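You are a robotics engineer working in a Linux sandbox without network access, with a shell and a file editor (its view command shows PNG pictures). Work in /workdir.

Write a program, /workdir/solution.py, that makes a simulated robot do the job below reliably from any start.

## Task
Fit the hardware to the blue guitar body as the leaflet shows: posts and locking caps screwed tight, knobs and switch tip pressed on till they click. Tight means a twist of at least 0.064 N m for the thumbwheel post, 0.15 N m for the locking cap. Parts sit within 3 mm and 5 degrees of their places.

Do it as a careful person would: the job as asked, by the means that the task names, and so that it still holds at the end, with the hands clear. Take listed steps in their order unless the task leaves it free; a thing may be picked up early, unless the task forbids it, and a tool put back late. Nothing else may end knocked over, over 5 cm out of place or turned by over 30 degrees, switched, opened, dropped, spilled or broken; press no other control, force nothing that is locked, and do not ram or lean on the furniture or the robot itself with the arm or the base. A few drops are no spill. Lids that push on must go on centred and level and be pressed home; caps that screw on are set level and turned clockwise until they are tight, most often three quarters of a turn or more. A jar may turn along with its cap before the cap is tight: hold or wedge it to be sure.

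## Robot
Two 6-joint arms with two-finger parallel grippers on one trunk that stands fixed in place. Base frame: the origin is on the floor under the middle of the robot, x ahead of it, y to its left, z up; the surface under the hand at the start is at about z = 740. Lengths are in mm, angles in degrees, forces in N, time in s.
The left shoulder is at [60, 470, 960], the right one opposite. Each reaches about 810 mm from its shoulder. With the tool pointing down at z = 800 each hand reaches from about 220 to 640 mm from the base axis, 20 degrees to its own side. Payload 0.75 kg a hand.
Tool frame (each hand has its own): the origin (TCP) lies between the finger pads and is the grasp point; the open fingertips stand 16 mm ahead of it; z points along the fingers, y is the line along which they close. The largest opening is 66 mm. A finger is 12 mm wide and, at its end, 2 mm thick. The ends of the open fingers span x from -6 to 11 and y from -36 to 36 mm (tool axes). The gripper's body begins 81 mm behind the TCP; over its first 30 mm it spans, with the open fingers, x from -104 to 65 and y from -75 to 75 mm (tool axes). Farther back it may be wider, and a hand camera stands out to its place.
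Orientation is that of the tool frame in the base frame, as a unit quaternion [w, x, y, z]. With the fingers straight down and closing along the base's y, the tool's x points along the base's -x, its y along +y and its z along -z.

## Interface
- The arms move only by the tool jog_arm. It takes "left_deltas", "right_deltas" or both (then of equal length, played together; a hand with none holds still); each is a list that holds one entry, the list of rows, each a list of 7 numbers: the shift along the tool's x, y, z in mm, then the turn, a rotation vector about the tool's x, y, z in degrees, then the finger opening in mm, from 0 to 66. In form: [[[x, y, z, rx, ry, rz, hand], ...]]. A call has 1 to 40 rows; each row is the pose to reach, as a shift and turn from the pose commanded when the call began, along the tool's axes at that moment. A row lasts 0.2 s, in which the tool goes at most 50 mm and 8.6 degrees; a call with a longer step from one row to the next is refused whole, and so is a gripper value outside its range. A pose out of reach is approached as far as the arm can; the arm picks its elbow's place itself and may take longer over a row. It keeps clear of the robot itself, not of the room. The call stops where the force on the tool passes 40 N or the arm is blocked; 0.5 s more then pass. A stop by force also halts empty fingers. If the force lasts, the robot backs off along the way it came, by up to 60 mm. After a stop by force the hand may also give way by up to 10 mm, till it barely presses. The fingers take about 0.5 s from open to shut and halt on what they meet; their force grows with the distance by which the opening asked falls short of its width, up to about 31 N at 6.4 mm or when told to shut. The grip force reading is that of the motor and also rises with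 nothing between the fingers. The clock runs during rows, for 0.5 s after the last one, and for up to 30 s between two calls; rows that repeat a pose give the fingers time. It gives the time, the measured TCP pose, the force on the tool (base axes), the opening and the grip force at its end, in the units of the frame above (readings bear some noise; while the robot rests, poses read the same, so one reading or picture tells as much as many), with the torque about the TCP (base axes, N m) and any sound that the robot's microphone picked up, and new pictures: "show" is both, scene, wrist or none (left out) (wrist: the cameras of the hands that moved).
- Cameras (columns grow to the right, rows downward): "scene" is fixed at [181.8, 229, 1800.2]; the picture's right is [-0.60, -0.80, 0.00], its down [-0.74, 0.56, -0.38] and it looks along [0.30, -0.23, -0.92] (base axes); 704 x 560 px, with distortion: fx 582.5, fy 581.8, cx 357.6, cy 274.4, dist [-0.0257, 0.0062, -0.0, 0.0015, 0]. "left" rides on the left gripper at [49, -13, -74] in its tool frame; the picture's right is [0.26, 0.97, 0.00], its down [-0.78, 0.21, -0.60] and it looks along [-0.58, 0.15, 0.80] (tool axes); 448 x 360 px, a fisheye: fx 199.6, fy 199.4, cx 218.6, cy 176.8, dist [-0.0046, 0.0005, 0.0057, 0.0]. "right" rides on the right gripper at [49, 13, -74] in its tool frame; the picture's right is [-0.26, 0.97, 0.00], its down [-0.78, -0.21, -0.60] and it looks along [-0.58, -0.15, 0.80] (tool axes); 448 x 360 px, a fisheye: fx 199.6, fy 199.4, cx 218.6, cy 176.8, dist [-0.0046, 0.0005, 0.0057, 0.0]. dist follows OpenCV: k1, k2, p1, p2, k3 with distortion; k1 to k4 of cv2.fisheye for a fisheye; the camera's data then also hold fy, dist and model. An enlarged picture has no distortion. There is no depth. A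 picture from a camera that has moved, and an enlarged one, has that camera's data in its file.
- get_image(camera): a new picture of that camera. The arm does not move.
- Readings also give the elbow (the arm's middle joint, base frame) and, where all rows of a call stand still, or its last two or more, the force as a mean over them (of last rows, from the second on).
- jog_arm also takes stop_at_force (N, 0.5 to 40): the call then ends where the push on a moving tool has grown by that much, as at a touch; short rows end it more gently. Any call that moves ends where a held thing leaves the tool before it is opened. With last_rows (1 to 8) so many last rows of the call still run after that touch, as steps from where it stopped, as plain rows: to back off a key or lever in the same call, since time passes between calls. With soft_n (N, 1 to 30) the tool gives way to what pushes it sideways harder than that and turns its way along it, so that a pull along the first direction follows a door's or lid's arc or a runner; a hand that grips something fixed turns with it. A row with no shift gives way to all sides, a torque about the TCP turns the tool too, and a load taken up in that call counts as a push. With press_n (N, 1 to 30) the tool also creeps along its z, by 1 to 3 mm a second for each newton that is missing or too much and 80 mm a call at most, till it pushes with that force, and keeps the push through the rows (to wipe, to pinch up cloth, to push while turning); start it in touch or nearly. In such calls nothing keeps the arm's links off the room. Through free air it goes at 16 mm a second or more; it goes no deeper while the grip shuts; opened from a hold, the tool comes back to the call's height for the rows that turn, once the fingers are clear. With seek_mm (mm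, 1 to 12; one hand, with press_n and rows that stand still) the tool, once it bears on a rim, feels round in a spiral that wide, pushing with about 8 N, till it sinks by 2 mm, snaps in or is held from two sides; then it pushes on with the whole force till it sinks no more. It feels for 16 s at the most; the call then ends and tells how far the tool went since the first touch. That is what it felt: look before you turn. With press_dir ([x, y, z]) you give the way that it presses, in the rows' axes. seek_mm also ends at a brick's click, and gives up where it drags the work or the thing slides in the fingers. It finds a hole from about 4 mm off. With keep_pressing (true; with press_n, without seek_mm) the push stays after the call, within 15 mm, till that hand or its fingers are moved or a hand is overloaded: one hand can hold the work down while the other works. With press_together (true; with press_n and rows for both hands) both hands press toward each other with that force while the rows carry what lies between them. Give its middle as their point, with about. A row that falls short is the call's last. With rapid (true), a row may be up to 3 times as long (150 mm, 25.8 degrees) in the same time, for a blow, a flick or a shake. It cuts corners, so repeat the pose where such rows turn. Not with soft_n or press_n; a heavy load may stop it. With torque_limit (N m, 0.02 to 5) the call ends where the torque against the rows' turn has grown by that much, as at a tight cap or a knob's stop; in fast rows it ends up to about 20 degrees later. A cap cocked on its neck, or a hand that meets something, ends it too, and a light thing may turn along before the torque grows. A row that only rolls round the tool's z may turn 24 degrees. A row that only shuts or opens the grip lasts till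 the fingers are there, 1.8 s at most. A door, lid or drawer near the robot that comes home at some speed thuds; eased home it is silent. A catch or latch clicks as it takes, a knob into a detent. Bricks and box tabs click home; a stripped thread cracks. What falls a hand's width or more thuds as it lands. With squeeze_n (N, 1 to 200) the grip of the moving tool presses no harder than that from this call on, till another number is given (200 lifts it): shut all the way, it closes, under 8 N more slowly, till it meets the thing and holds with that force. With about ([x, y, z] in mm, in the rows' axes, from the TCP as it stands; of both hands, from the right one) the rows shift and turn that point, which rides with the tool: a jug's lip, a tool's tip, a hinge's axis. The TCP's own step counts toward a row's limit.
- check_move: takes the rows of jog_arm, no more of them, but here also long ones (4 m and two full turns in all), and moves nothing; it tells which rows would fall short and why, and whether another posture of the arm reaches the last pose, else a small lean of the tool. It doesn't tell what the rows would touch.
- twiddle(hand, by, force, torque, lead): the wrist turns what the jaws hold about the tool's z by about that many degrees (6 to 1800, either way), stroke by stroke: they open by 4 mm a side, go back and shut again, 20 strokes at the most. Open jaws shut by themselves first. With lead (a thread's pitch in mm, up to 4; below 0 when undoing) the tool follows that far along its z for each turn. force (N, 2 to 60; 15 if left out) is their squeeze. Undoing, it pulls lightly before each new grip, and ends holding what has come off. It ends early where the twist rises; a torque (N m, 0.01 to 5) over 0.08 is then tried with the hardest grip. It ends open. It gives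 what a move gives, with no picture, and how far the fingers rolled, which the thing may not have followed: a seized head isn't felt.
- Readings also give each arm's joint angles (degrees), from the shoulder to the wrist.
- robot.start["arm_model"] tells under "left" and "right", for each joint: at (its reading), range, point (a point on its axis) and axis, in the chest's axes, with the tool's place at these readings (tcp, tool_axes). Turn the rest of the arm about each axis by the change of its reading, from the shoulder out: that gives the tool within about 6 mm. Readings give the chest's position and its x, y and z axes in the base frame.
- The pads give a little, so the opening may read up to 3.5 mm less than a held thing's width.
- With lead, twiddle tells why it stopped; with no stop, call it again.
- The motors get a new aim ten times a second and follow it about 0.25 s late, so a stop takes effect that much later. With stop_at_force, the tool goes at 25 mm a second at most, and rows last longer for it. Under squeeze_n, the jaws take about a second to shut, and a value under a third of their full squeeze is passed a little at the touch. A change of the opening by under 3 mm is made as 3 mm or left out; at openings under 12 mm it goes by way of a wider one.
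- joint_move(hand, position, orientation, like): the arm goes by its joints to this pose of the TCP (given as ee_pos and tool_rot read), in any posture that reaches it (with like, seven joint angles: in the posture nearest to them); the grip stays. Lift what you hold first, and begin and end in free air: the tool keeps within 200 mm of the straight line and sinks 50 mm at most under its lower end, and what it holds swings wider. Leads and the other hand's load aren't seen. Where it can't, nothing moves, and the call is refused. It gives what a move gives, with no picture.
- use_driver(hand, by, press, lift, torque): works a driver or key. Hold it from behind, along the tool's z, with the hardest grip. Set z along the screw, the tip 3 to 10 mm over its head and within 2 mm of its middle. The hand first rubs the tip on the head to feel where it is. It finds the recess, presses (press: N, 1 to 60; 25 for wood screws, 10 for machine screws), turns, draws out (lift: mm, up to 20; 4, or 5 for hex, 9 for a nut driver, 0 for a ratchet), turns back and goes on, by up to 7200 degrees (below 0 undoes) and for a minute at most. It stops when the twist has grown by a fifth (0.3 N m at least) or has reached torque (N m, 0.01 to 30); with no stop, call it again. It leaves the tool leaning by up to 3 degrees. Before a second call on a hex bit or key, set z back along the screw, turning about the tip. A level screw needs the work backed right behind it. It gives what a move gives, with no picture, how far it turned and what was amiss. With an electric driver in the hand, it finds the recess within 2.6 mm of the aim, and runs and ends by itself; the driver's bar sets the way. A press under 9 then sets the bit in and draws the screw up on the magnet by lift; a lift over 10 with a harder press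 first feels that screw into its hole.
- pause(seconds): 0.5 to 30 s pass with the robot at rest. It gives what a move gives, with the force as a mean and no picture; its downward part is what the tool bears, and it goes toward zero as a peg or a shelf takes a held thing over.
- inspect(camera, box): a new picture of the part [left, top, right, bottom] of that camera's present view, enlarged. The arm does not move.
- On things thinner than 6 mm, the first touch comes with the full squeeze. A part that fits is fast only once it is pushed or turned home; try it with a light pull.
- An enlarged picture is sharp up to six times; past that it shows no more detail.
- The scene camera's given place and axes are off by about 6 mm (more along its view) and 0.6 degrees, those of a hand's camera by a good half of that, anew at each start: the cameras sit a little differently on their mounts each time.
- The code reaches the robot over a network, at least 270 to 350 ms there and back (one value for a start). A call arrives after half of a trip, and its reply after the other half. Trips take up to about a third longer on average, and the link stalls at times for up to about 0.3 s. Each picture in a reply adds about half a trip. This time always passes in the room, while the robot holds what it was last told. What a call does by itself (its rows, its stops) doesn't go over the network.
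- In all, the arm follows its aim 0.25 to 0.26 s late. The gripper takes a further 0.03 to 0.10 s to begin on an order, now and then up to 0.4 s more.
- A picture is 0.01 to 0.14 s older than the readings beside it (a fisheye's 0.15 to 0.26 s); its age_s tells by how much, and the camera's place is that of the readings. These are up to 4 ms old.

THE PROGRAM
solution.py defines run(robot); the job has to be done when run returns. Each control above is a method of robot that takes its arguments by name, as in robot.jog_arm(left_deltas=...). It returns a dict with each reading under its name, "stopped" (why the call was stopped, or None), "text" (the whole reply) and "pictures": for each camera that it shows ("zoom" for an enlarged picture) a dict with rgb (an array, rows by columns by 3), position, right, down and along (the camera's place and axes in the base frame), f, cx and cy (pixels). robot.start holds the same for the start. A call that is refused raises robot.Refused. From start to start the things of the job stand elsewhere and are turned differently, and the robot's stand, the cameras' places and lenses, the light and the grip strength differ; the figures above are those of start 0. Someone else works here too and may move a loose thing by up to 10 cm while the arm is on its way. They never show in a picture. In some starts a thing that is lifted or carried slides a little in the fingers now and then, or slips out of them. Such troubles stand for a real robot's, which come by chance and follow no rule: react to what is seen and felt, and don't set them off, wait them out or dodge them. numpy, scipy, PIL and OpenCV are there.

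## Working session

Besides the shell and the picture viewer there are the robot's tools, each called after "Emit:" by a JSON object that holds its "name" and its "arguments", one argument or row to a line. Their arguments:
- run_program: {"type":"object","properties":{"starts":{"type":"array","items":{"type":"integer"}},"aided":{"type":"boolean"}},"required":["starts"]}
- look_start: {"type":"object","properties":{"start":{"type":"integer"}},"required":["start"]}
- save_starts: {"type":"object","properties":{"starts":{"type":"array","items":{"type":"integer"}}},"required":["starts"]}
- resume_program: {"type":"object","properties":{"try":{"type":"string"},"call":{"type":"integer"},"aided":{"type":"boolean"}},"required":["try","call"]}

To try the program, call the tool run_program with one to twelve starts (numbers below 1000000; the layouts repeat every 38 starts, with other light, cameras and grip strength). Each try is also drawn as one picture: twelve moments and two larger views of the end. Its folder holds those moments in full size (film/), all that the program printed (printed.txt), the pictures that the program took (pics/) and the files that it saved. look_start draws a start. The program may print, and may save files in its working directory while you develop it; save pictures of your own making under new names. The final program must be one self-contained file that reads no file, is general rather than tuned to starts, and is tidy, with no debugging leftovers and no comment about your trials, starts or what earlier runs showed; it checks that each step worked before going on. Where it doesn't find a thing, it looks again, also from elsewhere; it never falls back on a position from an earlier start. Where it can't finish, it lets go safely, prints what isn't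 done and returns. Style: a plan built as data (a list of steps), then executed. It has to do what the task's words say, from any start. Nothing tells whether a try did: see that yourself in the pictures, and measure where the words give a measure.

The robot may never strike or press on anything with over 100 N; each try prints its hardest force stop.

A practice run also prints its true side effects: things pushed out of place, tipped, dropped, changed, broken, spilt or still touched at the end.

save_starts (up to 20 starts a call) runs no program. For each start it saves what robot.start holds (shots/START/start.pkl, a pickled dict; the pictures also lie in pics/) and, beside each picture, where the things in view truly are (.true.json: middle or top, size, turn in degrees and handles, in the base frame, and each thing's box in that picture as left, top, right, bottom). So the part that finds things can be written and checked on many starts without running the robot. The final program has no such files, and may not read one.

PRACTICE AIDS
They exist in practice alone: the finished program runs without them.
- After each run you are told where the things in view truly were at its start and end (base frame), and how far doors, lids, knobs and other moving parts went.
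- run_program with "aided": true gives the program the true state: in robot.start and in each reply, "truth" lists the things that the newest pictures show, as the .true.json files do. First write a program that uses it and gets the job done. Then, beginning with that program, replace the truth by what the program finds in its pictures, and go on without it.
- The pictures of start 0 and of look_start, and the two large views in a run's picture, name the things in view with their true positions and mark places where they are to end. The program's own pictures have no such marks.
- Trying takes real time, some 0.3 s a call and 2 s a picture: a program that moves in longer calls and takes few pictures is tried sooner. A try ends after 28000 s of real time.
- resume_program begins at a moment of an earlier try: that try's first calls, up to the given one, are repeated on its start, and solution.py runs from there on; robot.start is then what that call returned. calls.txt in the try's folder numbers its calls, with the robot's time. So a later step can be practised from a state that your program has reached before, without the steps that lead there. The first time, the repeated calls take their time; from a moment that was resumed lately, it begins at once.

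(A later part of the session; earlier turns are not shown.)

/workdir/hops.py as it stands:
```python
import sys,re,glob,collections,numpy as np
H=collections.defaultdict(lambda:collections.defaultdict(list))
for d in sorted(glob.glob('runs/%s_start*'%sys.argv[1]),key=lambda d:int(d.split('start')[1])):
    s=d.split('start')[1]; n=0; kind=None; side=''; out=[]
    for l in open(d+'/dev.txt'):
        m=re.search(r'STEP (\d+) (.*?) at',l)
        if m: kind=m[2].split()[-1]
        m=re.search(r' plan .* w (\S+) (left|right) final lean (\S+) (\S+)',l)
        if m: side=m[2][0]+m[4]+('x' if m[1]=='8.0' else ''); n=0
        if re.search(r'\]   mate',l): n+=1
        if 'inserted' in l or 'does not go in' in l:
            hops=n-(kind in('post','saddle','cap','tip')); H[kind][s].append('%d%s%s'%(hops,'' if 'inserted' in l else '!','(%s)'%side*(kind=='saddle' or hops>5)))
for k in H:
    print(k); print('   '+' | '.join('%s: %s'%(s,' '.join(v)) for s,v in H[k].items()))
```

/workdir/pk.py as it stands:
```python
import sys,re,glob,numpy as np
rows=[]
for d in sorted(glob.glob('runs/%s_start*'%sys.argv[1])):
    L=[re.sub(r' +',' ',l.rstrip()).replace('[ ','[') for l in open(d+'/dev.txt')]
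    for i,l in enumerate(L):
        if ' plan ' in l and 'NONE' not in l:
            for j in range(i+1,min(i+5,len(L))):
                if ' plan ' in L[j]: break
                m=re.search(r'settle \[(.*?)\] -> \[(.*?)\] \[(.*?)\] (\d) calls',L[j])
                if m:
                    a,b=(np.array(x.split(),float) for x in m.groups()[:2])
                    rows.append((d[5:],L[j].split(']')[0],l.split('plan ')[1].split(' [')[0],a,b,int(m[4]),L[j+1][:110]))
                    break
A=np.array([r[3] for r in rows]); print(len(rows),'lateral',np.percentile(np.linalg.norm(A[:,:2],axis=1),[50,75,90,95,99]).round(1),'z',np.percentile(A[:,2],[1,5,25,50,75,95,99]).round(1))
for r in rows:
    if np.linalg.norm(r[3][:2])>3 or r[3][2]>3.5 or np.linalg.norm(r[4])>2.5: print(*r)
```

```bash
cd /workdir; cat s/i_plan.py; ls runs/016_start30 | head -40; cat shots/0/pics/*scene.true.json | head -60
```

```text
# ------------------------------------------------------------------ planning

Grasps = namedtuple('Grasps', 'tools widths costs')          # tool poses in the part's frame
Transfer = namedtuple('Transfer', 'hand grasp width opening source target final')
GAP = 3.0            # between a part and each open finger
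SET_DOWN_COST = 4.0
SKEWS = list(itertools.product((0, 10, -10, 20, -20, 30, -30, 40, -40), (0, 8, -8, 16, -16)))      # yaw, roll
TILTS = [turn(45 * X), turn(60 * Y)]        # a part that is let go at such a tilt falls upright


def opening_for(width):
    """The opening with which the fingers pass a width. They cannot stop at a narrower one than 12 mm."""
    return np.clip(width + 2 * GAP, 12.4, 66)


@functools.cache
def grasps_of(kind):
    """Every way to pinch a part, with a cost that grows as the pads cover less of it."""
    tools, widths, costs, surface = [], [], [], Shape(kind.pieces, spacing=2).points
    for axis, width, half, low, high, offset, toll in kind.grips:
        up = X if axis[2] else Z
        along, middle = np.cross(axis, up), axis * offset + up * (low + high) / 2
        face = np.array([a * along + z * up for a in np.arange(-half, half + 0.1) if abs(a) < 12
                         for z in np.arange(low + 0.25, high, 0.5)])
        fingers, covers = gripper_shape(opening_for(width)), []
        for lean, side in itertools.product(np.arange(0, 360, 7.5), (1, -1)):
            ahead = turn(axis * lean) @ -up
            rotation = np.c_[np.cross(side * axis, ahead), side * axis, ahead]
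            for depth, shift in itertools.product((-3, -1.5, 0, 1.5, 3, 5), (-2, 0, 2)):
                tips = middle + depth * ahead + shift * rotation[:, 0]
                across, behind = abs((tips - face) @ rotation[:, 0]), (tips - face) @ ahead
                cover = (ramp(behind, 0.3, 2.5) * ramp(behind, 14, 6) * ramp(across, 6.5, 3)).sum()
                tools.append(pose(tips - rotation @ PINCH, rotation))
                clear = not fingers.contains(apply(inverse(tools[-1]), surface), 1.2).any()
                covers.append(clear * cover * (1 - 0.03 * abs(shift)))
        widths += [width] * len(covers)
        shares = np.array(covers) / max(covers)
        costs += [*np.where(shares > 0.3, 2 * (1 - shares) + toll, np.inf)]
    good = np.isfinite(costs)
    return Grasps(np.array(tools)[good], np.array(widths)[good], np.array(costs)[good])


def lies_round(kind, place):
    """Whether a round part lies on its side."""
    return kind.round and abs(place[2, 2]) < np.cos(np.radians(35))


def alike(kind, place):
    """The poses in which a part lies just as it does in this one."""
    if lies_round(kind, place):
        side = unit(np.cross(Z, place[:3, 2]))
        place = pose(place[:3, 3], np.c_[np.cross(side, place[:3, 2]), side, place[:3, 2]])
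    step = 15 if kind.round and not lies_round(kind, place) else 180
    return [place @ pose(rotation=turn(Z * angle)) for angle in range(0, 360, step)]


def nearest_alike(kind, place, other):
    """Of the poses in which a part looks the same, the one nearest to another."""
    relative = place[:3, :3].T @ other[:3, :3]
    angle = np.degrees(np.arctan2(relative[1, 0] - relative[0, 1], relative[0, 0] + relative[1, 1]))
    return place @ pose(rotation=turn(Z * (angle if kind.round else 180 * round(angle / 180))))


class Station:
    """A place where a part lies or could be put, and what each hand's grasps cost there.

    skews: turns by which the fingers may meet the part askew; it gives way as they shut.
    watched: whether the hand's camera needs a good view of it.
    slack: how much farther than usual the tool may lean.
    """

    def __init__(self, kind, place, hands, grasps, toll=0.0, skews=((0, 0),), watched=False, slack=0):
        middle, rolls = apply(place, kind.middle), lies_round(kind, place)
        axis = 1.75 * Z if rolls else X
        self.places = np.array([moved_about(other @ moved_about(np.eye(4), kind.middle, np.r_[0, 0, 0, axis * roll]),
                                            middle, np.r_[0, 0, 0, Z * yaw])
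                                for other in alike(kind, place) for yaw, roll in skews])
        yaws, tilts = np.tile(np.abs(skews), (len(self.places) // len(skews), 1)).T[..., None]
        askew = yaws / 15 + (not rolls) * tilts / 6
        self.grasps, self.checked = grasps, False
        self.openings = opening_for(grasps.widths + 6 * np.ceil(askew).clip(0, 2) + kind.large * 16 * ramp(yaws, 20, 40))
        tools = self.places[:, None] @ grasps.tools
        lean = np.degrees(np.arccos(np.clip(-tools[..., 2, 2], -1, 1)))
        self.usable = (lean < 60 + slack) & (abs(tools[..., 2, 1]) < 0.5 + slack / 100)
        self.tools = tools[self.usable]
        self.costs = np.full((len(hands), *lean.shape), np.inf)
        for costs, hand in zip(self.costs, hands):
            joints, strain = hand.model.strain(self.tools)
            for tool in [tool for other, tool in hand.setbacks if other is kind and norm(tool[:3, 3] - middle) < 70]:
                strain += 3 * ramp(norm(self.tools[:, :3, :3] - tool[:3, :3], axis=(1, 2)), 0.8, 0.2)
            twist = np.nan_to_num(abs(joints[:, [3, 5]])).sum(axis=1)
            slant = np.degrees(np.arccos(unit((self.tools @ hand.model.mount)[:, :3, 3] - place[:3, 3])[:, 2]))
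            costs[self.usable] = (toll + strain + (lean[self.usable] / 60) ** 2 + twist / 600
                                  + 0.3 * ramp(slant, 45, 80) + 1.4 * watched * ramp(slant, 25, 80))
        self.costs += askew * (1 if kind.large else 3)

    def check(self, obstacles):
        """Add what the surroundings cost. This is slow, so it is done only for promising stations."""
        openings = self.openings[self.usable]
        reached, added = np.isfinite(self.costs[:, self.usable]).any(axis=0), np.zeros(len(openings))
        for opening in set(openings):
            chosen = np.flatnonzero(reached & (openings == opening))
            for batch in np.array_split(chosen, len(chosen) // 1000 + 1):
                added[batch] = obstacles.tightness(self.tools[batch], opening)
        self.costs[:, self.usable] += added
        self.checked = True
        return self

    def best(self, hand_number=0, grasp_number=0):
        """The part's pose and the fingers' opening that suit a hand and a grasp best."""
        number = self.costs[hand_number, :, grasp_number].argmin()
        return self.places[number], self.openings[number, grasp_number]


def resting_stations(kind, rests, obstacles, hands, grasps, slack=0):
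    """Roomy places to set a part down, on the mat or the body: handy ones for each hand, and some for all."""
    grid = np.mgrid[-170:170:8, -430:430:8].reshape(2, -1).T
    stations = []
    for level, toll in ((MAT, 0), (0, 1.5)):
        bare = (abs(obstacles.relief.heights - level) < 0.01) & ((BODY_FACE.heights == 0) | (level == MAT))
        room = Relief(cv2.distanceTransform(bare.astype(np.uint8), cv2.DIST_L2, 3))
        points = grid[room.at(grid) > 10]
        ranges = np.array([norm(points - hand.model.shoulder[:2, 3], axis=1) for hand in hands])
        for rest in rests:
            for heading in kind.headings(rest, 30):
                outline = apply(kind.resting(rest, heading, np.zeros(2), 0), kind.shape.points[::7])[:, :2]
                spare = room.at(points[:, None] + outline).min(axis=1)
                for reach in [*abs(ranges - 420)] * (level == MAT) + [ranges.max(axis=0)] * 2:
                    costs = np.where(spare > 5, reach / 50 + 4 * ramp(spare, 45, 5), np.inf)
                    if np.isfinite(costs).any():
                        best = costs.argmin()
                        stations.append(Station(kind, kind.resting(rest, heading, points[best], level), hands, grasps,
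                                                toll / 2 + ramp(spare[best], 30, 5), slack=slack))
                        spare[norm(points - points[best], axis=1) < 50] = 0
    return stations


def cheapest_route(source, stops, targets):
    """The stations on the cheapest way from the source to any target, and the first leg's hand and grasp."""
    stations, ends = [source, *stops, *targets], 1 + len(stops)
    costs = np.array([(station.costs.min(axis=1) + station.grasps.costs / 2).ravel() for station in stations])
    remaining = np.full(len(stations), np.inf)
    for _ in range(5):
        remaining[0], remaining[ends:] = np.inf, 0
        onward = costs + remaining[:, None]
        totals = costs + onward.min(axis=0)
        choices = totals.argmin(axis=1)
        remaining, following = totals.min(axis=1) + SET_DOWN_COST, onward.argmin(axis=0)[choices]
    route = [following[0]] if np.isfinite(remaining[0]) else []
    while route and route[-1] < ends and len(route) < 6:
        route.append(following[route[-1]])
    return [stations[index] for index in route], divmod(choices[0], len(source.grasps.costs))


def first_transfer(source, stops, targets, hands, obstacles, final):
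    """The first leg of the cheapest route that the surroundings allow, if there is one."""
    route, leg = cheapest_route(source, stops, targets)
    while unchecked := [station for station in route if not station.checked]:
        for station in unchecked:
            station.check(obstacles)
        route, leg = cheapest_route(source, stops, targets)
    if not route:
        return None
    (place, least), grasp = source.best(*leg), source.grasps.tools[leg[1]]
    opening = min(np.minimum(least + np.array([0, 2.5, 5]), 66),
                  key=lambda wide: obstacles.tightness(place @ grasp, wide) - 0.05 * wide)
    return Transfer(hands[leg[0]], grasp, source.grasps.widths[leg[1]], opening, place, route[0].best(*leg)[0],
                    final and len(route) == 1)


def plan(part, goal, hands, obstacles):
    """The first of the transfers that take a part to its goal, by way of set-downs if need be. None if there are none."""
    kind, grasps = part.kind, grasps_of(part.kind)
    source = Station(kind, part.pose, hands, grasps).check(obstacles)
    if (source.costs.min(axis=1) + grasps.costs).min() > 6:
        source = Station(kind, part.pose, hands, grasps, skews=SKEWS).check(obstacles)
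    target = Station(kind, goal, hands, grasps, watched=True).check(obstacles)
    direct = (source.costs.min(axis=1) + target.costs.min(axis=1) + grasps.costs).min()
    roundabout = direct > source.costs.min() + target.costs.min() + SET_DOWN_COST
    stops = resting_stations(kind, kind.steady_rests, obstacles, hands, grasps) if roundabout else []
    transfer = first_transfer(source, stops, [target], hands, obstacles, True)
    if transfer is None and part.pose[2, 2] < 0.5 and kind.large:
        stops = resting_stations(kind, [part.pose[:3, :3]], obstacles, hands, grasps)
        tilted = resting_stations(kind, TILTS, obstacles, hands, grasps, slack=25)
        transfer = first_transfer(source, stops, tilted, hands, obstacles, False)
    return transfer


def best_stroke(kind, place, hands, obstacles):
    """A hand, and the tool poses along which it turns a round part clockwise about its axis the farthest."""
    grip, leans = kind.grips[0], np.arange(-45, 46, 5)
    grasps = np.array([pose((4 * sine, 0, 0.75 * grip.low + 0.25 * grip.high + 5 * abs(sine)), pointing(0, lean)) @ pose(-PINCH)
                       for lean, sine in zip(leans, np.sin(np.radians(leans)))])
    tools = place @ np.array([pose(rotation=turn(-Z * angle)) for angle in range(0, 360, 5)]) @ grasps[:, None]
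    roomy, choices = obstacles.tightness(tools, opening_for(grip.width)) < 6, []
    for hand in hands:
        joints, strain = hand.model.strain(tools)
        onward = roomy & np.isfinite(strain) & (abs(np.roll(joints, -1, axis=1) - joints) < 20).all(axis=2)
        lengths = np.zeros(onward.shape, int)
        for _ in range(37):
            lengths = onward * (1 + np.roll(lengths, -1, axis=1))
        scores = np.log(lengths + 0.1) - (leans[:, None] / 55) ** 2
        grasp, first = np.unravel_index(scores.argmax(), scores.shape)
        choices.append((scores.max(), hand, np.roll(tools[grasp], -first, axis=0)[:lengths[grasp, first]]))
    _, hand, stroke = max(choices, key=lambda choice: choice[0])
    if len(stroke) < 5:
        raise Trouble('no hand can turn it')
    return hand, stroke


def best_press(point, hands, obstacles, idle):
    """A hand, and the most upright tool pose at which its shut fingertips rest on a point."""
    tools, choices = np.tile(np.eye(4), (len(STANCES), 1, 1)), []
    edges = PINCH - X * 20 * STANCES[:, 2, :1].clip(-0.2, 0.2)
    tools[:, :3, :3], tools[:, :3, 3] = STANCES, point - np.einsum('nij,nj->ni', STANCES, edges)
    costs = obstacles.tightness(tools, 0) + 30 * (1 + STANCES[:, 2, 2])
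    for hand in hands:
        joints, strain = hand.model.strain(tools)
        totals = costs + strain + (hand in idle) + np.nan_to_num(abs(joints - hand.joints)).max(axis=1) / 120
        choices.append((totals.min(), len(choices), hand, tools[totals.argmin()]))
    cost, _, hand, tool = min(choices)
    if np.isinf(cost):
        raise Trouble('no hand can press on it')
    return hand, tool
calls.txt
dev.txt
film
film.png
fits.pkl
log.pkl
pics
places.pkl
printed.txt
seen.pkl
solution.py
state_1007_17.pkl
state_1051_18.pkl
state_1094_19.pkl
state_126_2.pkl
state_148_3.pkl
state_186_4.pkl
state_312_5.pkl
state_427_6.pkl
state_451_7.pkl
state_478_8.pkl
state_507_9.pkl
state_534_10.pkl
state_575_11.pkl
state_59_0.pkl
state_612_12.pkl
state_637_13.pkl
state_681_14.pkl
state_84_1.pkl
state_868_15.pkl
state_971_16.pkl
{"time_s": 0.0, "things": [{"name": "black humbucker pickup", "centre": [640.0, 252.0, 758.0], "size": [38.0, 70.0, 27.0], "yaw": -79.0, "tilt": 8, "foot_top_z": [740.0, 777.0], "box": [181, 293, 222, 333]}, {"name": "pickup ring", "centre": [423.0, 391.0, 752.0], "size": [47.0, 90.0, 7.0], "yaw": 22.0, "tilt": 0, "foot_top_z": [749.0, 756.0], "box": [172, 424, 225, 484]}, {"name": "cream humbucker pickup", "centre": [637.0, 371.0, 753.0], "size": [38.0, 70.0, 27.0], "yaw": 5.0, "tilt": 0, "foot_top_z": [740.0, 767.0], "box": [126, 332, 170, 372]}, {"name": "pickup ring", "centre": [402.0, 255.0, 752.0], "size": [47.0, 90.0, 7.0], "yaw": 150.0, "tilt": 0, "foot_top_z": [749.0, 756.0], "box": [244, 399, 297, 432]}, {"name": "guitar bridge", "centre": [526.0, -266.0, 755.0], "size": [16.0, 102.0, 12.0], "yaw": 77.0, "tilt": 0, "foot_top_z": [749.0, 761.0], "box": [434, 190, 462, 232]}, {"name": "brass saddle", "centre": [282.0, 307.0, 756.0], "size": [6.0, 8.0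, 14.0], "yaw": 144.0, "tilt": 0, "foot_top_z": [749.0, 763.0], "box": [281, 489, 287, 493]}, {"name": "brass saddle", "centre": [358.0, 346.0, 756.0], "size": [6.0, 8.0, 14.0], "yaw": 12.0, "tilt": 0, "foot_top_z": [749.0, 763.0], "box": [237, 465, 244, 472]}, {"name": "brass saddle", "centre": [487.0, 353.0, 756.0], "size": [6.0, 8.0, 14.0], "yaw": -94.0, "tilt": 0, "foot_top_z": [749.0, 763.0], "box": [194, 407, 201, 414]}, {"name": "brass saddle", "centre": [511.0, 242.0, 756.0], "size": [6.0, 8.0, 14.0], "yaw": -165.0, "tilt": 0, "foot_top_z": [749.0, 763.0], "box": [240, 360, 245, 366]}, {"name": "brass saddle", "centre": [565.0, 346.0, 756.0], "size": [6.0, 8.0, 14.0], "yaw": -38.0, "tilt": 0, "foot_top_z": [749.0, 763.0], "box": [175, 371, 182, 376]}, {"name": "brass saddle", "centre": [489.0, 276.0, 756.0], "size": [6.0, 8.0, 14.0], "yaw": 59.0, "tilt": 0, "foot_top_z": [749.0, 763.0], "box": [231, 381, 236, 387]}, {"name": "tailpiece", "centre": [537.0, -325.0, 755.0], "size": [18.0, 106.0, 13.0], "yaw": -70.0, "tilt": 0, "foot_top_z": [749.0, 762.0], "box": [443, 175, 490, 206]}, {"name": "thumbwheel post", "centre": [640.0, -327.0, 751.0], "size": [22.0, 22.0, 27.0], "yaw": -69.0, "tilt": 90, "foot_top_z": [740.0, 762.0], "box": [430, 153, 440, 163]}, {"name": "locking cap", "centre": [610.0, -375.0, 755.0], "size": [20.0, 20.0, 12.0], "yaw": 99.0, "tilt": 0, "foot_top_z": [749.0, 761.0], "box": [456, 150, 467, 160]}, {"name": "thumbwheel post", "centre": [317.0, -303.0, 760.0], "size": [22.0, 22.0, 27.0], "yaw": 66.0, "tilt": 90, "foot_top_z": [749.0, 771.0], "box": [528, 267, 539, 280]}, {"name": "locking cap", "centre": [513.0, -434.0, 755.0], "size": [20.0, 20.0, 12.0], "yaw": 47.0, "tilt": 0, "foot_top_z": [749.0, 761.0], "box": [508, 166, 518, 177]}]}
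```

```bash
cd /workdir; python3 hops.py 016; python3 hops.py 015;  python3 pk.py 016 | tail -30
```

```text
pickup
   1: 1 1 | 12: 2 1 | 13: 1 1 | 30: 1 1 | 40: 2 1 | 41: 1 1 | 43: 1 1 | 49: 1 1 | 53: 1 1 | 54: 1 1 | 55: 1 1 | 57: 1 1
ring
   1: 1 1 | 12: 1 1 | 13: 1 1 | 30: 1 1 | 40: 1 1 | 41: 1 1 | 43: 2 1 | 49: 1 1 | 53: 3 1 | 54: 1 1 | 55: 2 1 | 57: 1 1
post
   1: 3 1 | 12: 2 2 | 13: 1 1 | 30: 1 1 | 40: 1 1 | 41: 17!(r-45) 1 3 | 43: 1 2 | 49: 1 1 | 53: 1 1 | 54: 1 1 | 55: 1 5! 1 | 57: 1 1
bridge
   1: 1 | 12: 1 | 13: 1 | 30: 1 | 40: 1 | 41: 6(r0) | 43: 1 | 49: 1 | 53: 1 | 54: 1 | 55: 2 | 57: 9(r-38)
saddle
   1: 6(l-23x) 1(l15) 1(l-15) 1(l-15) 4(l-15) 1(l-8) | 12: 1(l-38x) 4(l-30) 17!(l-30) 2(l30) 1(l30) 4(l23) 4(l30) | 13: 14(l-38x) 6(r15) 1(l-45) 1(l-38) 3(l-45) 2(l-30) | 30: 1(l-23x) 1(l-23) 1(l-15) 1(l-15) 1(l-15) 1(l-8) | 40: 3(r-23) 1(r-23) 1(r-23) 2(r-23) 1(r-23) 14(l-45) | 41: 1(r-15x) 1(r8) 4(r0) 2(r8) 1(r-15) 4(r-8) | 43: 1(l-30x) 1(l-23) 4(l-15) 1(l-15) 2(l-15) 1(l-8) | 49: 2(l-23) 1(l-23) 1(l-15) 3(l-15) 1(l-15) 1(l-8) | 53: 2(l-23x) 2(l-23) 1(l-23) 1(l-23) 2(l-15) 1(l-15) | 54: 1(l-23) 1(l-23) 1(l-23) 1(l-23) 1(l-15) 1(l-8) | 55: 1(l-38) 2(l-30) 1(l-30) 1(l-30) 17!(l-30) 6(l-23) 1(l23) | 57: 3(r-45) 6!(l53) 2(r-45) 17!(l-45) 1(l-45) 1(r-30) 1(l-45) 1(l-38)
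tailpiece
   1: 1 | 12: 2 | 13: 1 | 30: 1 | 40: 1 | 41: 1 | 43: 1 | 49: 1 | 53: 2 | 54: 1 | 55: 1 | 57: 1
cap
   1: 1 1 | 12: 1 1 | 13: 1 1 | 30: 1 1 | 40: 1 1 | 41: 2 1 | 43: 1 1 | 49: 1 17!(r-38) 17!(r-38) 1 | 53: 1 1 | 54: 1 1 | 55: 2 1 | 57: 1 1
knob
   1: 1 3 1 | 12: 1 3 4 | 13: 1 1 1 | 30: 1 1 1 | 40: 1 6(r0) 1 | 41: 1 1 1 | 43: 1 2 1 | 49: 1 1 5 | 53: 1 2 1 | 54: 1 1 1 | 55: 1 2 4 | 57: 1 1 1
tip
   1: 1 | 12: 1 | 13: 1 | 30: 12(r53) | 40: 1 | 41: 1 | 43: 1 | 49: 2 | 53: 1 | 54: 1 | 55: 1
pickup
   20: 1 1 | 21: 1 1 | 22: 1 1 | 23: 1 1 | 24: 1 1 | 25: 2 1 | 26: 2 1 | 27: 1 | 28: 1 1 | 29: 1 1 | 30: 1 1 | 31: 2 1
ring
   20: 1 1 | 21: 1 1 | 22: 4 1 | 23: 1 1 | 24: 1 1 | 25: 1 1 | 26: 1 1 | 27: 1 | 28: 1 1 | 29: 1 1 | 30: 1 1 | 31: 1 1
post
   20: 1 6(r53) | 21: 1 17!(r-60) 1 | 22: 1 1 | 23: 1 1 | 24: 4 1 | 25: 1 1 | 26: 1 1 | 27: 1 1 | 28: 1 2 | 29: 2 1 | 30: 1 1 | 31: 2 1
bridge
   20: 1 | 21: 1 | 22: 1 | 23: 1 | 24: 1 | 25: 5 | 26: 2 | 27: 1 | 28: 1 | 29: 2 | 30: 1 | 31: 2
saddle
   20: 3(l-8x) 1(l-8) 5(l0) 17!(l0) 2(l0) 2(l0) 4(l0) | 21: 7(l-38x) 1(l-30) 1(l-30) 1(l-30) 1(l-30) 1(l-23) | 22: 2(l-23x) 1(l-23) 1(l-15) 1(l-23) 2(l-15) 1(l-8) | 23: 4(l-45) 1(r-8) 1(r15) 1(r15) 2(l-45) 9(l-30) | 24: 1(l-38) 2(l-30) 2(l-30) 1(l-30) 2(l-23) 1(l-23) | 25: 1(l-30x) 1(l-23) 1(l-23) 1(l-23) 2(l-15) 1(l-8) | 26: 4(l-23x) 3(l-23) 1(l-23) 1(l-23) 2(l-15) 1(l-15) | 27: 1(r8x) 2(r-8) 1(r23) 6(r-8) 1(r-8) 1(r-8) | 28: 1(l-23) 1(l-23) 3(l15) 1(l-23) 1(l-15) 2(l-8) | 29: 1(l15x) 1(l-8) 1(l-8) 1(l0) 5(l0) 1(l0) | 30: 1(l-23) 1(l-23) 1(l-15) 1(l-15) 1(l-15) 1(l-8) | 31: 1(l-23x) 5(l-23) 3(l-23) 1(l-23) 2(l-15) 1(l-15)
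tailpiece
   20: 1 | 21: 2 | 22: 2 | 23: 1 | 24: 1 | 25: 1 | 26: 1 | 27: 1 | 28: 1 | 29: 1 | 30: 1 | 31: 1
cap
   20: 1 1 | 21: 2 1 | 22: 1 1 | 23: 4 1 | 24: 1 15(r-45) 3 | 25: 1 1 | 26: 2 1 | 27: 1 1 | 28: 1 1 | 29: 1 1 | 30: 1 1 | 31: 4 2
knob
   20: 2 1 1 | 21: 1 1 1 | 22: 2 1 1 | 23: 1 1 1 | 24: 4 5 | 25: 1 1 1 | 26: 1 1 1 | 27: 1 1 3 | 28: 1 2 4 | 29: 1 1 1 | 30: 1 1 1 | 31: 1 1 1
tip
   20: 1 | 21: 1 | 22: 1 | 23: 1 | 25: 1 | 26: 1 | 27: 1 | 28: 1 | 29: 1 | 30: 1 | 31: 1
016_start1 [710 1557 tailpiece [ 0.61  1.1  -2.33] [ 0.61  1.1  -2.33] 0 [711 1559] settle [0.36 0.35 -0.1 ] -> [0.36 0.35 -0.1 ] [-0.05 -0.19 0.15] 0 calls
016_start12 [94 213 cream pickup [2.83 2.66 5.69] [-0.26  0.78  2.52] 1 [95 215] settle [-0.37 0.1 -0.39] -> [-0.37 0.1 -0.39] [0.31 -0.03 0.2 ] 0 calls
016_start12 [352 839 thumbwheel post [ 3.05 -0.19  0.98] [-0.89 -0.52 -2.04] 1 [354 842] settle [-1.52 0.25 -1.28] -> [-0.88 -0.25 -0.5 ] [0.21 0.17 0.13] 1 calls
016_start12 [791 1719 saddle [-2.57  1.12 -3.48] [ 1.37 -1.43  1.88] 1 [793 1723] settle [-1.48 0.82 -1.79] -> [0.2 0.08 0.76] [-0.15 -0.1 0.15] 1 calls
016_start13 [218 490 cream pickup [-0.68 -0.11  2.85] [-0.68 -0.11  2.85] 0 [223 498] settle [-0.16 -0.81 0.97] -> [-0.39 -1.47 -3.23] [-0.03 -0.1 -0.09] 4 calls
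016_start13 [588 1413 saddle [ 1.84 -0.47  5.16] [-1.28  0.72 -0.97] 1 [589 1415] settle [0.72 0.33 0.06] -> [0.72 0.33 0.06] [0.21 0.01 -0.11] 0 calls
016_start30 [578 1368 saddle [-0.05 -0.61  2.49] [-0.05 -0.61  2.49] 0 [580 1372] settle [1.9 0.34 2.72] -> [0.45 -0.74 0.12] [-0.05 0.07 -0.31] 1 calls
016_start30 [873 2049 locking cap [ 2.12 -1.19  1.14] [ 2.01 -1.09  1.63] 1 [878 2058] settle [1.33 -1. 1.56] -> [1.56 -0.81 1.44] [0.42 0.4 0.61] 4 calls
016_start40 [305 721 pickup ring [ 1.28 -0.27  2.35] [ 1.28 -0.27  2.35] 0 [306 723] settle [0.12 -0.59 -0.25] -> [0.12 -0.59 -0.25] [-0.21 0.23 -0.16] 0 calls
016_start40 [734 1811 saddle [0.16 1.52 2.58] [0.16 1.52 2.58] 0 [735 1813] settle [-0.07 -0.48 0.09] -> [-0.07 -0.48 0.09] [0.1 0.13 0.04] 0 calls
016_start41 [114 260 cream pickup [-1.23  1.3  -3.08] [-1.01  1.22 -2.76] 1 [117 265] settle [1.43 0.65 -1.76] -> [-0.5 0.41 -0.54] [0.15 0.22 -0.15] 2 calls
016_start41 [129 297 cream pickup [-0.6  -1.07 -2.42] [-0.6  -1.07 -2.42] 0 [134 306] settle [-0.19 -0.68 0.69] -> [-0.39 -1.71 1.88] [-0.22 0.2 -0.25] 4 calls
016_start41 [172 392 pickup ring [ 0.04 -0.6  -2.69] [ 0.04 -0.6  -2.69] 0 [177 400] settle [0.95 1.16 -0.71] -> [0.72 0.63 1.53] [-0.37 0.25 -0.07] 4 calls
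016_start41 [512 1086 thumbwheel post [-2.04  0.95 -2.39] [-2.04  0.95 -2.39] 0 [514 1089] settle [1.33 0.24 1.04] -> [0.65 -0.36 0.18] [-0.24 0.09 0.16] 1 calls
016_start41 [668 1458 saddle [ 1.84 -0.47  5.37] [0.31 0.62 0.35] 1 [672 1465] settle [1.17 1.63 -0.61] -> [0.16 0. 0.06] [-0.75 0.03 -0.31] 3 calls
016_start41 [1328 2891 knob [-1.77  0.68 -1.64] [-1.77  0.68 -1.64] 0 [1329 2893] settle [0.11 0.38 -0.09] -> [0.11 0.38 -0.09] [0.06 0. 0.15] 0 calls
016_start43 [632 1490 saddle [-1.82  1.41 -2.16] [-1.82  1.41 -2.16] 0 [633 1492] settle [-0.2 -0.01 -0.23] -> [-0.2 -0.01 -0.23] [-0.1 0.24 -0.09] 0 calls
016_start43 [676 1581 tailpiece [ 2.55 -0.44  1.78] [ 0.35 -0.16  2.61] 1 [677 1583] settle [0.41 -0.37 -0.1 ] -> [0.41 -0.37 -0.1 ] [-0.03 0.07 0.04] 0 calls
016_start49 [93 213 cream pickup [ 2.05 -2.02  1.82] [0.96 0.3  2.29] 2 [96 218] settle [0.49 -1.19 -0.25] -> [-0.09 0.08 0.04] [0.32 -0.04 0.34] 2 calls
016_start49 [217 468 thumbwheel post [0.28 3.03 1.76] [1.2  0.81 2.02] 1 [222 477] settle [-0.07 1.12 1.69] -> [1.14 0.9 2.27] [-0.31 0.14 -0.4 ] 4 calls
016_start49 [771 1720 locking cap [-0.17  3.27 -0.07] [ 0.06  0.05 -1.97] 1 [776 1729] settle [1.89 0.21 2.6 ] -> [-0.51 0.6 -0.66] [-0.35 0.37 0.22] 4 calls
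016_start53 [69 162 black pickup [ 0.37  1.09 -2.33] [ 0.37  1.09 -2.33] 0 [72 167] settle [1.13 0.44 2.2 ] -> [0.04 0.14 0.75] [-0.09 -0.21 -0.19] 2 calls
016_start53 [553 1288 saddle [-1.38  0.13 -2.64] [-1.38  0.13 -2.64] 0 [558 1296] settle [-0.01 0.54 -1.34] -> [-0.61 -0.01 -0.1 ] [0.15 0.54 -0.04] 4 calls
016_start53 [1048 2442 switch tip [-2.13 -2.15 -1.8 ] [-1.04 -0.65 -1.3 ] 1 [1049 2444] settle [-0.77 0.04 -0.48] -> [-0.77 0.04 -0.48] [0.03 0.21 0.1 ] 0 calls
016_start54 [91 205 cream pickup [ 1.35 -0.12  3.71] [-1.29 -0.27 -0.69] 1 [96 214] settle [-0.48 -0.88 -0.76] -> [-1.61 1.07 -2.19] [0.34 0.07 0.06] 4 calls
016_start54 [965 2338 switch tip [-1.44 -0.83 -3.35] [1.34 2.03 2.98] 1 [969 2345] settle [0.37 -1.33 -1.75] -> [-0.09 0.66 0.75] [0.14 0.29 -0.06] 3 calls
016_start55 [955 2002 saddle [-2.73  1.38 -0.75] [0.21 0.21 0.89] 1 [957 2005] settle [-2. 0.75 -1.9 ] -> [0.3 -0.32 0.54] [-0.32 -0.24 -0.15] 1 calls
016_start55 [984 2053 tailpiece [-4.28  0.46 -2.29] [ 1.03 -0.36  0.82] 1 [989 2062] settle [0.68 0.68 -0.31] -> [1.2 -0.02 0.4 ] [0.2 -0.33 0.2 ] 4 calls
016_start55 [1322 2909 knob [-2.12 -2.23  0.81] [0.05 0.21 0.46] 1 [1325 2914] settle [1.51 -0.02 -1.59] -> [0.38 -0.8 -0.19] [0.06 0.44 -0.12] 2 calls
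016_start57 [1187 2557 tailpiece [-1.09  0.47 -2.33] [-1.09  0.47 -2.33] 0 [1189 2560] settle [1.86 -0.17 2.32] -> [0.19 0.52 0.78] [0.05 0.32 0.17] 1 calls
```

```bash
cd /workdir; awk '/STEP 15/,/DONE 15/' runs/016_start49/dev.txt | grep -v "settle\|body\| turn \|STOPPED\|mate" | cut -c1-175 | head -150
```

```text
[932 2109] STEP 15 locking cap at (-43, 92) known ckkkt
[932 2109] plan locking cap [  53.7 -465.1  -47.1] t180 h-173 sc0.77 w 20.0 right via locking cap [ -82.  -238.   -33.9] t90 h150 sc0.77 lean -45 45 tips [-3.54  0.    5.96] o
[935 2120]   again locking cap [  49.2 -467.4  -47. ] t1 h-0 sc0.75 [-4.41 -2.33  0.02]
[935 2120] plan locking cap [  49.2 -467.4  -47. ] t1 h-0 sc0.75 w 20.0 right final lean -37 -38 tips [-2.5   0.    5.28] open 31.0
[938 2132]   again locking cap [  49.2 -464.7  -47. ] t1 h2 sc0.83 [-0.06  2.66  0.01]
[945 2143]   measure [-0.42  0.11 -0.04  0.64 -0.15 -0.7 ] sc 0.70 last 0.56 y 0.62 w 18.8
[948 2154]   measure [ 0.72 -0.56 -0.06  2.3   3.49  2.24] sc 0.64 last 0.42 y 0.39 w 18.8
[953 2161]   sink 11.4 [-36.38  91.07  27.05] -> [-36.58  90.9   22.64] F [0.0, -0.6, 1.7]
[954 2162]   sink 8.0 [-36.58  90.9   22.64] -> [-36.32  91.69  23.05] F [0.4, 1.3, 1.3]
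[955 2162]   measure 22.2 4.5 [-0.9   0.52  0.07 -1.37 -3.66 -2.96] sc 0.71 last 0.71 y 0.61 w 18.8
[960 2171]   sink 7.2 [-43.09  91.87  24.87] -> [-43.43  92.02  21.65] F [1.9, 2.2, -0.4]
[961 2171]   measure 22.2 0.3 [-0.21  0.15 -0.17  0.87 -1.6  -2.31] sc 0.70 last 0.70 y 0.68 w 18.8
[965 2177]   sink 7.8 [-43.    92.36  25.47] -> [-42.66  92.49  21.46] F [-0.9, -0.5, 3.1]
[966 2179]   lowered 18.9 [-42.03  93.52  21.92] F [1.2, 1.4, 0.5]
[966 2179]   sinks False [ 1.35  1.99 -0.25  0.57 -0.54  0.36]
[967 2179]   measure 22.2 0.3 [-0.01  0.36  0.09 -0.73  0.36 -1.87] sc 0.66 last 0.67 y 0.86 w 18.8
[973 2189]   sink 8.8 [-42.98  92.1   26.46] -> [-43.61  91.48  21.48] F [-0.6, 0.8, 2.3]
[974 2190]   lowered 18.9 [-42.59  92.5   22.09] F [1.4, 2.7, -0.5]
[974 2190]   sinks False [ 0.79  0.97 -0.08  0.61 -0.46 -0.28]
[975 2190]   measure 22.2 0.3 [ 0.05 -0.22 -0.16  1.01 -0.47  0.42] sc 0.69 last 0.69 y 0.75 w 18.8
[981 2200]   sink 7.8 [-43.49  90.42  25.46] -> [-44.91  89.36  21.56] F [-2.4, -2.7, 3.2]
[982 2202]   lowered 18.9 [-44.32  90.4   21.66] F [0.1, 0.2, 3.9]
[982 2202]   sinks False [-0.94 -1.13 -0.51  1.1   0.03 -0.02]
[983 2202]   measure 22.2 0.3 [ 0.17 -0.37  0.15  1.83  1.31  0.89] sc 0.69 last 0.69 y 0.58 w 18.8
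[987 2209]   sink 7.2 [-43.43  91.99  24.88] -> [-44.33  91.58  21.81] F [0.2, -0.4, 0.2]
[988 2209]   measure 22.2 0.3 [-0.04  0.09 -0.04 -0.86 -0.3   0.37] sc 0.70 last 0.70 y 0.62 w 18.8
[994 2219]   sink 7.6 [-43.28  91.26  25.29] -> [-43.98  91.18  21.76] F [0.7, 0.6, 2.2]
[995 2219]   measure 22.2 0.3 [ 0.07 -0.03  0.06 -0.01  0.51  0.23] sc 0.70 last 0.70 y 0.61 w 18.8
[999 2225]   sink 8.2 [-42.74  91.95  25.91] -> [-43.46  91.61  21.61] F [0.5, -0.9, -0.6]
[1000 2225]   measure 22.2 0.3 [-0.1  -0.11 -0.03  0.46 -0.66  0.33] sc 0.68 last 0.69 y 0.56 w 18.8
[1006 2235]   sink 8.7 [-41.52  91.93  26.4 ] -> [-42.08  91.68  21.84] F [-1.3, -2.1, -0.8]
[1007 2235]   measure 22.2 0.3 [-0.14 -0.04 -0.12  0.03 -0.97  0.32] sc 0.69 last 0.68 y 0.54 w 18.8
[1013 2244]   sink 8.8 [-41.12  91.81  26.51] -> [-41.4   92.28  21.66] F [0.5, 0.8, -0.5]
[1014 2244]   measure 22.2 0.3 [ 0.21  0.18  0.17 -0.63  1.49 -0.7 ] sc 0.70 last 0.70 y 0.62 w 18.8
[1019 2252]   sink 8.9 [-42.79  91.42  26.58] -> [-42.13  90.44  22.06] F [-3.2, -3.6, -0.5]
[1020 2252]   measure 22.2 0.3 [ 0.07 -0.13 -0.13  0.58  0.07  0.51] sc 0.68 last 0.68 y 0.58 w 18.8
[1026 2262]   sink 9.2 [-42.43  92.85  26.88] -> [-43.38  92.49  23.1 ] F [-3.4, -4.9, -0.9]
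[1027 2264]   sink 6.4 [-43.38  92.49  23.1 ] -> [-42.81  93.19  21.78] F [1.4, 1.6, 0.0]
[1028 2264]   measure 22.2 0.3 [-0.3   0.38 -0.23 -1.01 -1.82 -1.61] sc 0.70 last 0.70 y 0.77 w 18.8
[1034 2274]   sink 9.8 [-43.28  93.84  27.45] -> [-44.67  92.46  22.12] F [0.4, 0.0, -0.3]
[1035 2274]   measure 22.2 0.3 [ 0.17 -0.3   0.41  1.11  1.54  0.59] sc 0.69 last 0.70 y 0.59 w 18.8
[1041 2283]   sink 8.0 [-44.06  92.38  25.63] -> [-44.84  92.52  21.5 ] F [1.2, 0.1, -0.9]
[1042 2285]   lowered 18.9 [-44.39  94.12  21.69] F [-0.6, 0.6, 0.7]
[1042 2285]   sinks False [-1.02  2.59 -0.48  1.09 -0.   -0.43]
[1043 2285]   measure 22.2 0.3 [-0.01  0.47 -0.01 -1.62  0.09 -1.69] sc 0.70 last 0.70 y 0.82 w 18.8
[1049 2295]   sink 6.4 [-43.7   90.51  24.07] -> [-44.4   89.9   21.62] F [-0.1, 0.8, -0.3]
[1050 2295]   measure 22.2 0.3 [ 0.05 -0.52  0.06  1.91  0.38  1.93] sc 0.69 last 0.69 y 0.57 w 18.8
[1056 2305]   sink 8.3 [-43.9   92.41  26.01] -> [-44.42  92.58  21.75] F [0.3, 1.7, 0.4]
[1057 2305]   measure 22.2 0.3 [ 0.09  0.05 -0.25 -0.73 -0.31  0.8 ] sc 0.69 last 0.70 y 0.62 w 18.8
[1063 2314]   sink 7.5 [-42.24  91.21  25.14] -> [-41.76  91.44  21.93] F [0.5, 2.0, 0.2]
[1064 2314]   measure 22.2 0.3 [-0.02 -0.12 -0.02  0.56 -0.22  0.25] sc 0.69 last 0.69 y 0.55 w 18.8
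[1066 2318] PRINT locking cap at (-43, 92): it does not go in; setting it aside
[1069 2328]   sink 3.3 [-114.96 -309.41  -43.15] -> [-115.16 -309.13  -44.26] F [0.8, 0.2, 2.3]
[1071 2330]   again locking cap [-115.1 -309.1  -38. ] t0 h30 sc0.68 [0.01 0.04 0.28]
[1071 2330] plan locking cap [-115.1 -309.1  -38. ] t0 h30 sc0.68 w 20.0 right final lean -38 -38 tips [-2.5   0.    5.28] open 31.0
[1073 2333]   again locking cap [-115.1 -308.5  -38. ] t1 h29 sc0.75 [0.02 0.6  0.05]
[1080 2345]   measure [ 0.19  0.05  0.33  1.76  0.06 -0.4 ] sc 0.68 last 0.58 y 0.67 w 18.5
[1082 2353]   measure [ 0.7  -0.35  0.1   1.38  3.94  1.5 ] sc 0.66 last 0.54 y 0.52 w 18.5
[1088 2362]   sink 10.8 [-41.34  86.68  27.15] -> [-41.8   86.33  23.59] F [-4.2, -6.6, 0.0]
[1089 2364]   sink 8.3 [-41.8   86.33  23.59] -> [-40.95  86.7   23.22] F [0.0, 1.5, 1.5]
[1090 2364]   measure 22.9 4.5 [-0.79  0.38 -0.09 -1.32 -3.95 -2.05] sc 0.72 last 0.72 y 0.67 w 18.5
[1096 2374]   sink 8.0 [-43.92  92.36  26.32] -> [-43.84  91.79  22.87] F [0.4, 0.7, -0.3]
[1097 2374]   measure 22.9 0.3 [-0.02  0.05 -0.05  0.2  -0.13 -0.51] sc 0.72 last 0.72 y 0.71 w 18.5
[1103 2383]   sink 9.8 [-43.33  92.23  28.18] -> [-43.8   92.38  22.47] F [-0.9, -1.2, 1.0]
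[1104 2383]   measure 22.9 0.3 [-0.06  0.3  -0.04 -1.25 -0.39 -0.99] sc 0.71 last 0.70 y 0.85 w 18.5
[1107 2388]   sink 8.9 [-44.31  93.04  27.23] -> [-45.21  92.54  22.76] F [0.0, 0.5, -0.5]
[1108 2388]   measure 22.9 0.3 [ 0.17 -0.24 -0.04  1.16  0.44  0.52] sc 0.70 last 0.71 y 0.74 w 18.5
[1114 2398]   sink 8.8 [-43.97  93.37  27.11] -> [-44.32  92.53  22.45] F [-0.7, -1.7, 1.2]
[1115 2398]   measure 22.9 0.3 [ 0.    0.06  0.   -0.18  0.06  0.03] sc 0.71 last 0.72 y 0.78 w 18.5
[1121 2407]   sink 7.2 [-44.35  92.87  25.55] -> [-44.54  92.16  23.29] F [-2.4, -4.2, -0.7]
[1122 2407]   measure 22.9 0.3 [-0.43  0.04  0.61 -0.66 -0.46 -0.15] sc 0.70 last 0.71 y 0.75 w 18.5
[1128 2417]   sink 7.3 [-44.76  91.84  25.69] -> [-44.79  91.36  22.07] F [-0.3, 2.9, 1.2]
[1129 2419]   lowered 19.6 [-44.    91.97  22.2 ] F [-1.3, -3.9, 0.3]
[1129 2419]   sinks False [ 0.84  0.21 -0.65 -0.9   0.56  0.46]
[1130 2419]   measure 22.9 0.3 [ 0.05 -0.18  0.03  0.59  0.58  0.48] sc 0.73 last 0.73 y 0.65 w 18.5
[1137 2430]   sink 8.8 [-44.52  92.09  27.18] -> [-45.06  91.74  22.03] F [1.8, 2.7, -0.6]
[1138 2432]   lowered 19.6 [-43.9   91.96  21.69] F [-1.8, -3.6, 1.3]
[1138 2432]   sinks False [ 0.93  0.2  -1.16  0.16  0.72  0.19]
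[1139 2432]   measure 22.9 0.3 [ 0.02  0.04  0.01 -0.25  0.08 -0.05] sc 0.72 last 0.73 y 0.67 w 18.5
[1143 2438]   sink 7.8 [-44.52  92.76  26.12] -> [-45.05  92.94  21.9 ] F [-1.5, -1.5, 0.9]
[1144 2440]   lowered 19.6 [-44.01  93.6   21.87] F [2.6, 3.9, 1.8]
[1144 2440]   sinks False [ 0.83  1.83 -0.98  0.03  0.37  0.98]
[1145 2440]   measure 22.9 0.3 [-0.04 -0.13 -0.03  0.51 -0.25  0.45] sc 0.73 last 0.73 y 0.61 w 18.5
[1151 2450]   sink 7.7 [-44.77  92.65  26.08] -> [-45.95  91.84  21.87] F [-2.7, -5.4, -0.5]
[1152 2452]   lowered 19.6 [-45.74  92.68  21.92] F [-2.2, -4.4, 0.4]
[1152 2452]   sinks False [-0.9   0.92 -0.93 -0.3   0.04  0.16]
[1153 2452]   measure 22.9 0.3 [ 0.03  0.08  0.02  0.08  0.17 -0.84] sc 0.70 last 0.70 y 0.65 w 18.5
[1159 2462]   sink 7.3 [-45.37  92.11  25.61] -> [-45.37  91.37  21.88] F [-1.5, -0.6, 1.6]
[1160 2464]   lowered 19.6 [-45.01  91.8   21.82] F [-0.5, 0.7, 0.3]
[1160 2464]   sinks False [-0.17  0.03 -1.03 -0.46 -0.42  0.52]
[1161 2464]   measure 22.9 0.3 [-0.04 -0.14 -0.04  0.32 -0.33  0.75] sc 0.71 last 0.71 y 0.58 w 18.5
[1168 2475]   sink 7.8 [-44.14  90.73  26.14] -> [-44.61  90.25  21.99] F [-0.9, -0.1, 0.8]
[1169 2477]   lowered 19.6 [-44.23  90.76  21.92] F [-1.9, -4.4, 2.4]
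[1169 2477]   sinks False [ 0.61 -1.   -0.93  0.01 -0.34  0.66]
[1170 2477]   measure 22.9 0.3 [-0.05 -0.16 -0.04  0.01 -0.28  1.3 ] sc 0.71 last 0.72 y 0.51 w 18.5
[1173 2482]   sink 8.6 [-45.39  92.24  26.92] -> [-45.93  91.47  21.84] F [-0.6, -1.1, 0.3]
[1174 2484]   lowered 19.6 [-45.46  92.35  21.88] F [-1.0, -4.5, 1.1]
[1174 2484]   sinks False [-0.62  0.59 -0.97  0.42  0.54  0.79]
[1175 2484]   measure 22.9 0.3 [ 0.08  0.23  0.07 -0.33  0.5  -1.5 ] sc 0.72 last 0.72 y 0.62 w 18.5
[1180 2492]   sink 7.2 [-45.32  91.47  25.55] -> [-45.75  91.07  21.92] F [3.2, 6.3, 3.1]
[1181 2494]   lowered 19.6 [-45.03  92.33  22.01] F [-1.2, -0.6, 2.6]
[1181 2494]   sinks False [-0.19  0.56 -0.84  0.5  -0.12  0.89]
[1182 2494]   measure 22.9 0.3 [-0.07  0.11 -0.06 -0.48 -0.42 -0.29] sc 0.69 last 0.69 y 0.68 w 18.5
[1185 2498]   sink 6.6 [-45.29  92.    24.99] -> [-45.53  91.79  22.05] F [-0.4, 0.9, 0.6]
[1186 2500]   lowered 19.6 [-45.31  91.97  21.97] F [-1.7, -3.1, 0.8]
[1186 2500]   sinks False [-0.47  0.21 -0.88 -0.36  0.43  0.76]
[1187 2500]   measure 22.9 0.3 [ 0.06 -0.01  0.04 -0.25  0.39  0.42] sc 0.70 last 0.69 y 0.67 w 18.5
[1191 2506]   sink 7.2 [-44.87  91.03  25.54] -> [-45.49  90.7   21.97] F [-0.8, -1.5, 1.8]
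[1192 2508]   lowered 19.6 [-44.93  91.36  22.03] F [-3.0, -5.0, 1.4]
[1192 2508]   sinks False [-0.09 -0.41 -0.82 -0.39 -0.01  0.32]
[1193 2508]   measure 22.9 0.3 [ 0.01 -0.15  0.01  0.47  0.07  0.63] sc 0.70 last 0.70 y 0.61 w 18.5
[1199 2518]   sink 7.4 [-46.15  91.46  25.76] -> [-45.98  90.54  21.9 ] F [-0.4, -0.8, 0.1]
[1200 2520]   lowered 19.6 [-44.83  91.12  21.88] F [-1.5, -4.3, 1.0]
[1200 2520]   sinks False [ 0.01 -0.65 -0.97  0.07  0.25  0.8 ]
[1201 2520]   measure 22.9 0.3 [-0.09 -0.09 -0.07  0.17 -0.68  0.5 ] sc 0.71 last 0.72 y 0.56 w 18.5
[1203 2523] PRINT locking cap at (-43, 92): it does not go in; setting it aside
[1206 2534]   sink 4.1 [-121.08 -380.6   -42.5 ] -> [-121.85 -380.62  -43.24] F [-0.2, 0.5, 3.5]
[1208 2537]   again locking cap [-121.7 -380.5  -38. ] t0 h14 sc0.69 [ 0.13  0.14 -0.74]
[1208 2537] plan locking cap [-121.7 -380.5  -38. ] t0 h14 sc0.69 w 20.0 right final lean 30 30 tips [2.48 0.   4.95] open 31.0
[1210 2543]   again locking cap [-123.2 -381.8  -38. ] t1 h16 sc0.79 [-1.49 -1.28  0.03]
[1215 2551]   measure [-0.27  0.01 -0.1   0.22 -0.13  1.09] sc 0.54 last 0.45 y 0.47 w 18.8
[1217 2556]   measure [ -5.37  -0.03  -9.4   -5.09 179.21   2.77] sc 0.52 last 0.65 y 0.45 w 18.8
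[1217 2556] PRINT locking cap at (-43, 92): it cannot be put on as it is held; setting it aside
[1217 2556] PRINT locking cap at (-43, 92): there is no place to set it down; looking again
[1222 2566]   lowered -83.0 [-37.23  92.34  32.89] F [-3.0, -3.1, -0.3]
[1226 2571]   sighted right slant 43 bearing -118 dist 137
[1229 2575]   sighted right slant 54 bearing -163 dist 133
[1233 2586]   sighted left slant 46 bearing 104 dist 132
[1237 2596]   study locking cap [-43.    92.    28.55] 35 -> locking cap [-35.6  89.9  23.5] t147 h173 sc0.49 ['locking cap 0.41>0.49', 'saddle 0.38>0.36', 'switch tip 0.39>0.
[1237 2596] plan locking cap [-35.6  89.9  23.5] t147 h173 sc0.49 w 20.0 left via locking cap [-42.  322.  -33.9] t90 h-150 sc0.49 lean 20 -38 tips [-3.97  0.    8.29] open 31
[1239 2607]   again locking cap [-35.1  91.4  24.2] t147 h173 sc0.49 [0.48 1.46 0.71]
[1245 2616]   measure [ 0.66  0.29 -1.26  2.58 -0.01  3.05] sc 0.66 last 0.46 y 0.88 w 18.5
[1248 2624]   sink 3.3 [-38.07 325.94 -33.14] -> [-39.62 326.34 -35.31] F [-1.2, 0.5, 0.1]
[1250 2626]   again locking cap [-43.9 323.6 -33.7] t88 h-150 sc0.70 [0.95 0.2  1.56]
[1250 2626] plan locking cap [-43.9 323.6 -33.7] t88 h-150 sc0.70 w 20.0 left final lean 36 -53 tips [-3.97  0.    2.21] open 31.0
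[1252 2632]   again locking cap [-46.1 321.1 -33.8] t88 h-151 sc0.77 [-2.25 -2.55 -0.05]
[1258 2641]   measure [-0.48  0.25 -0.57  1.58  0.02 -0.55] sc 0.61 last 0.42 y 0.81 w 18.5
[1260 2647]   measure [-0.29 -0.    0.02  0.74 -0.96 -0.65] sc 0.66 last 0.39 y 0.80 w 18.5
[1266 2655]   sink 10.1 [-47.53  96.12  25.51] -> [-48.28  96.49  20.86] F [-0.5, 0.4, 1.5]
[1267 2655]   measure 21.8 4.5 [ 0.97 -0.16 -1.35 -0.27  0.95  0.12] sc 0.64 last 0.60 y 0.63 w 18.5
[1271 2662]   sink 8.6 [-41.62  92.93  25.96] -> [-43.72  94.04  18.97] F [-1.6, 0.6, 0.1]
[1271 2662]   lowered 18.5 [-43.72  94.04  18.97] F [-1.6, 0.6, 0.1]
[1271 2662]   sinks True [-0.8   0.36 -2.88 -1.    0.44  0.54]
[1271 2662]   inserted [-0.8   0.36 -2.88 -1.    0.44  0.54] z 19.0
[1275 2669]   sighted left slant 35 bearing 150 dist 135
[1275 2669]   examine locking cap at (-43, 92) [ 0.16  0.16 19.73  0.1  -0.98 -0.48] sc 0.58 views 1 BEARS
[1275 2669] stroke left 180 lean 0 tips [-43.    92.    17.42]
[1376 2976]   CHECK 0.18
[1377 2978]   twisted True
[1377 2978] DONE 15 869 s
```

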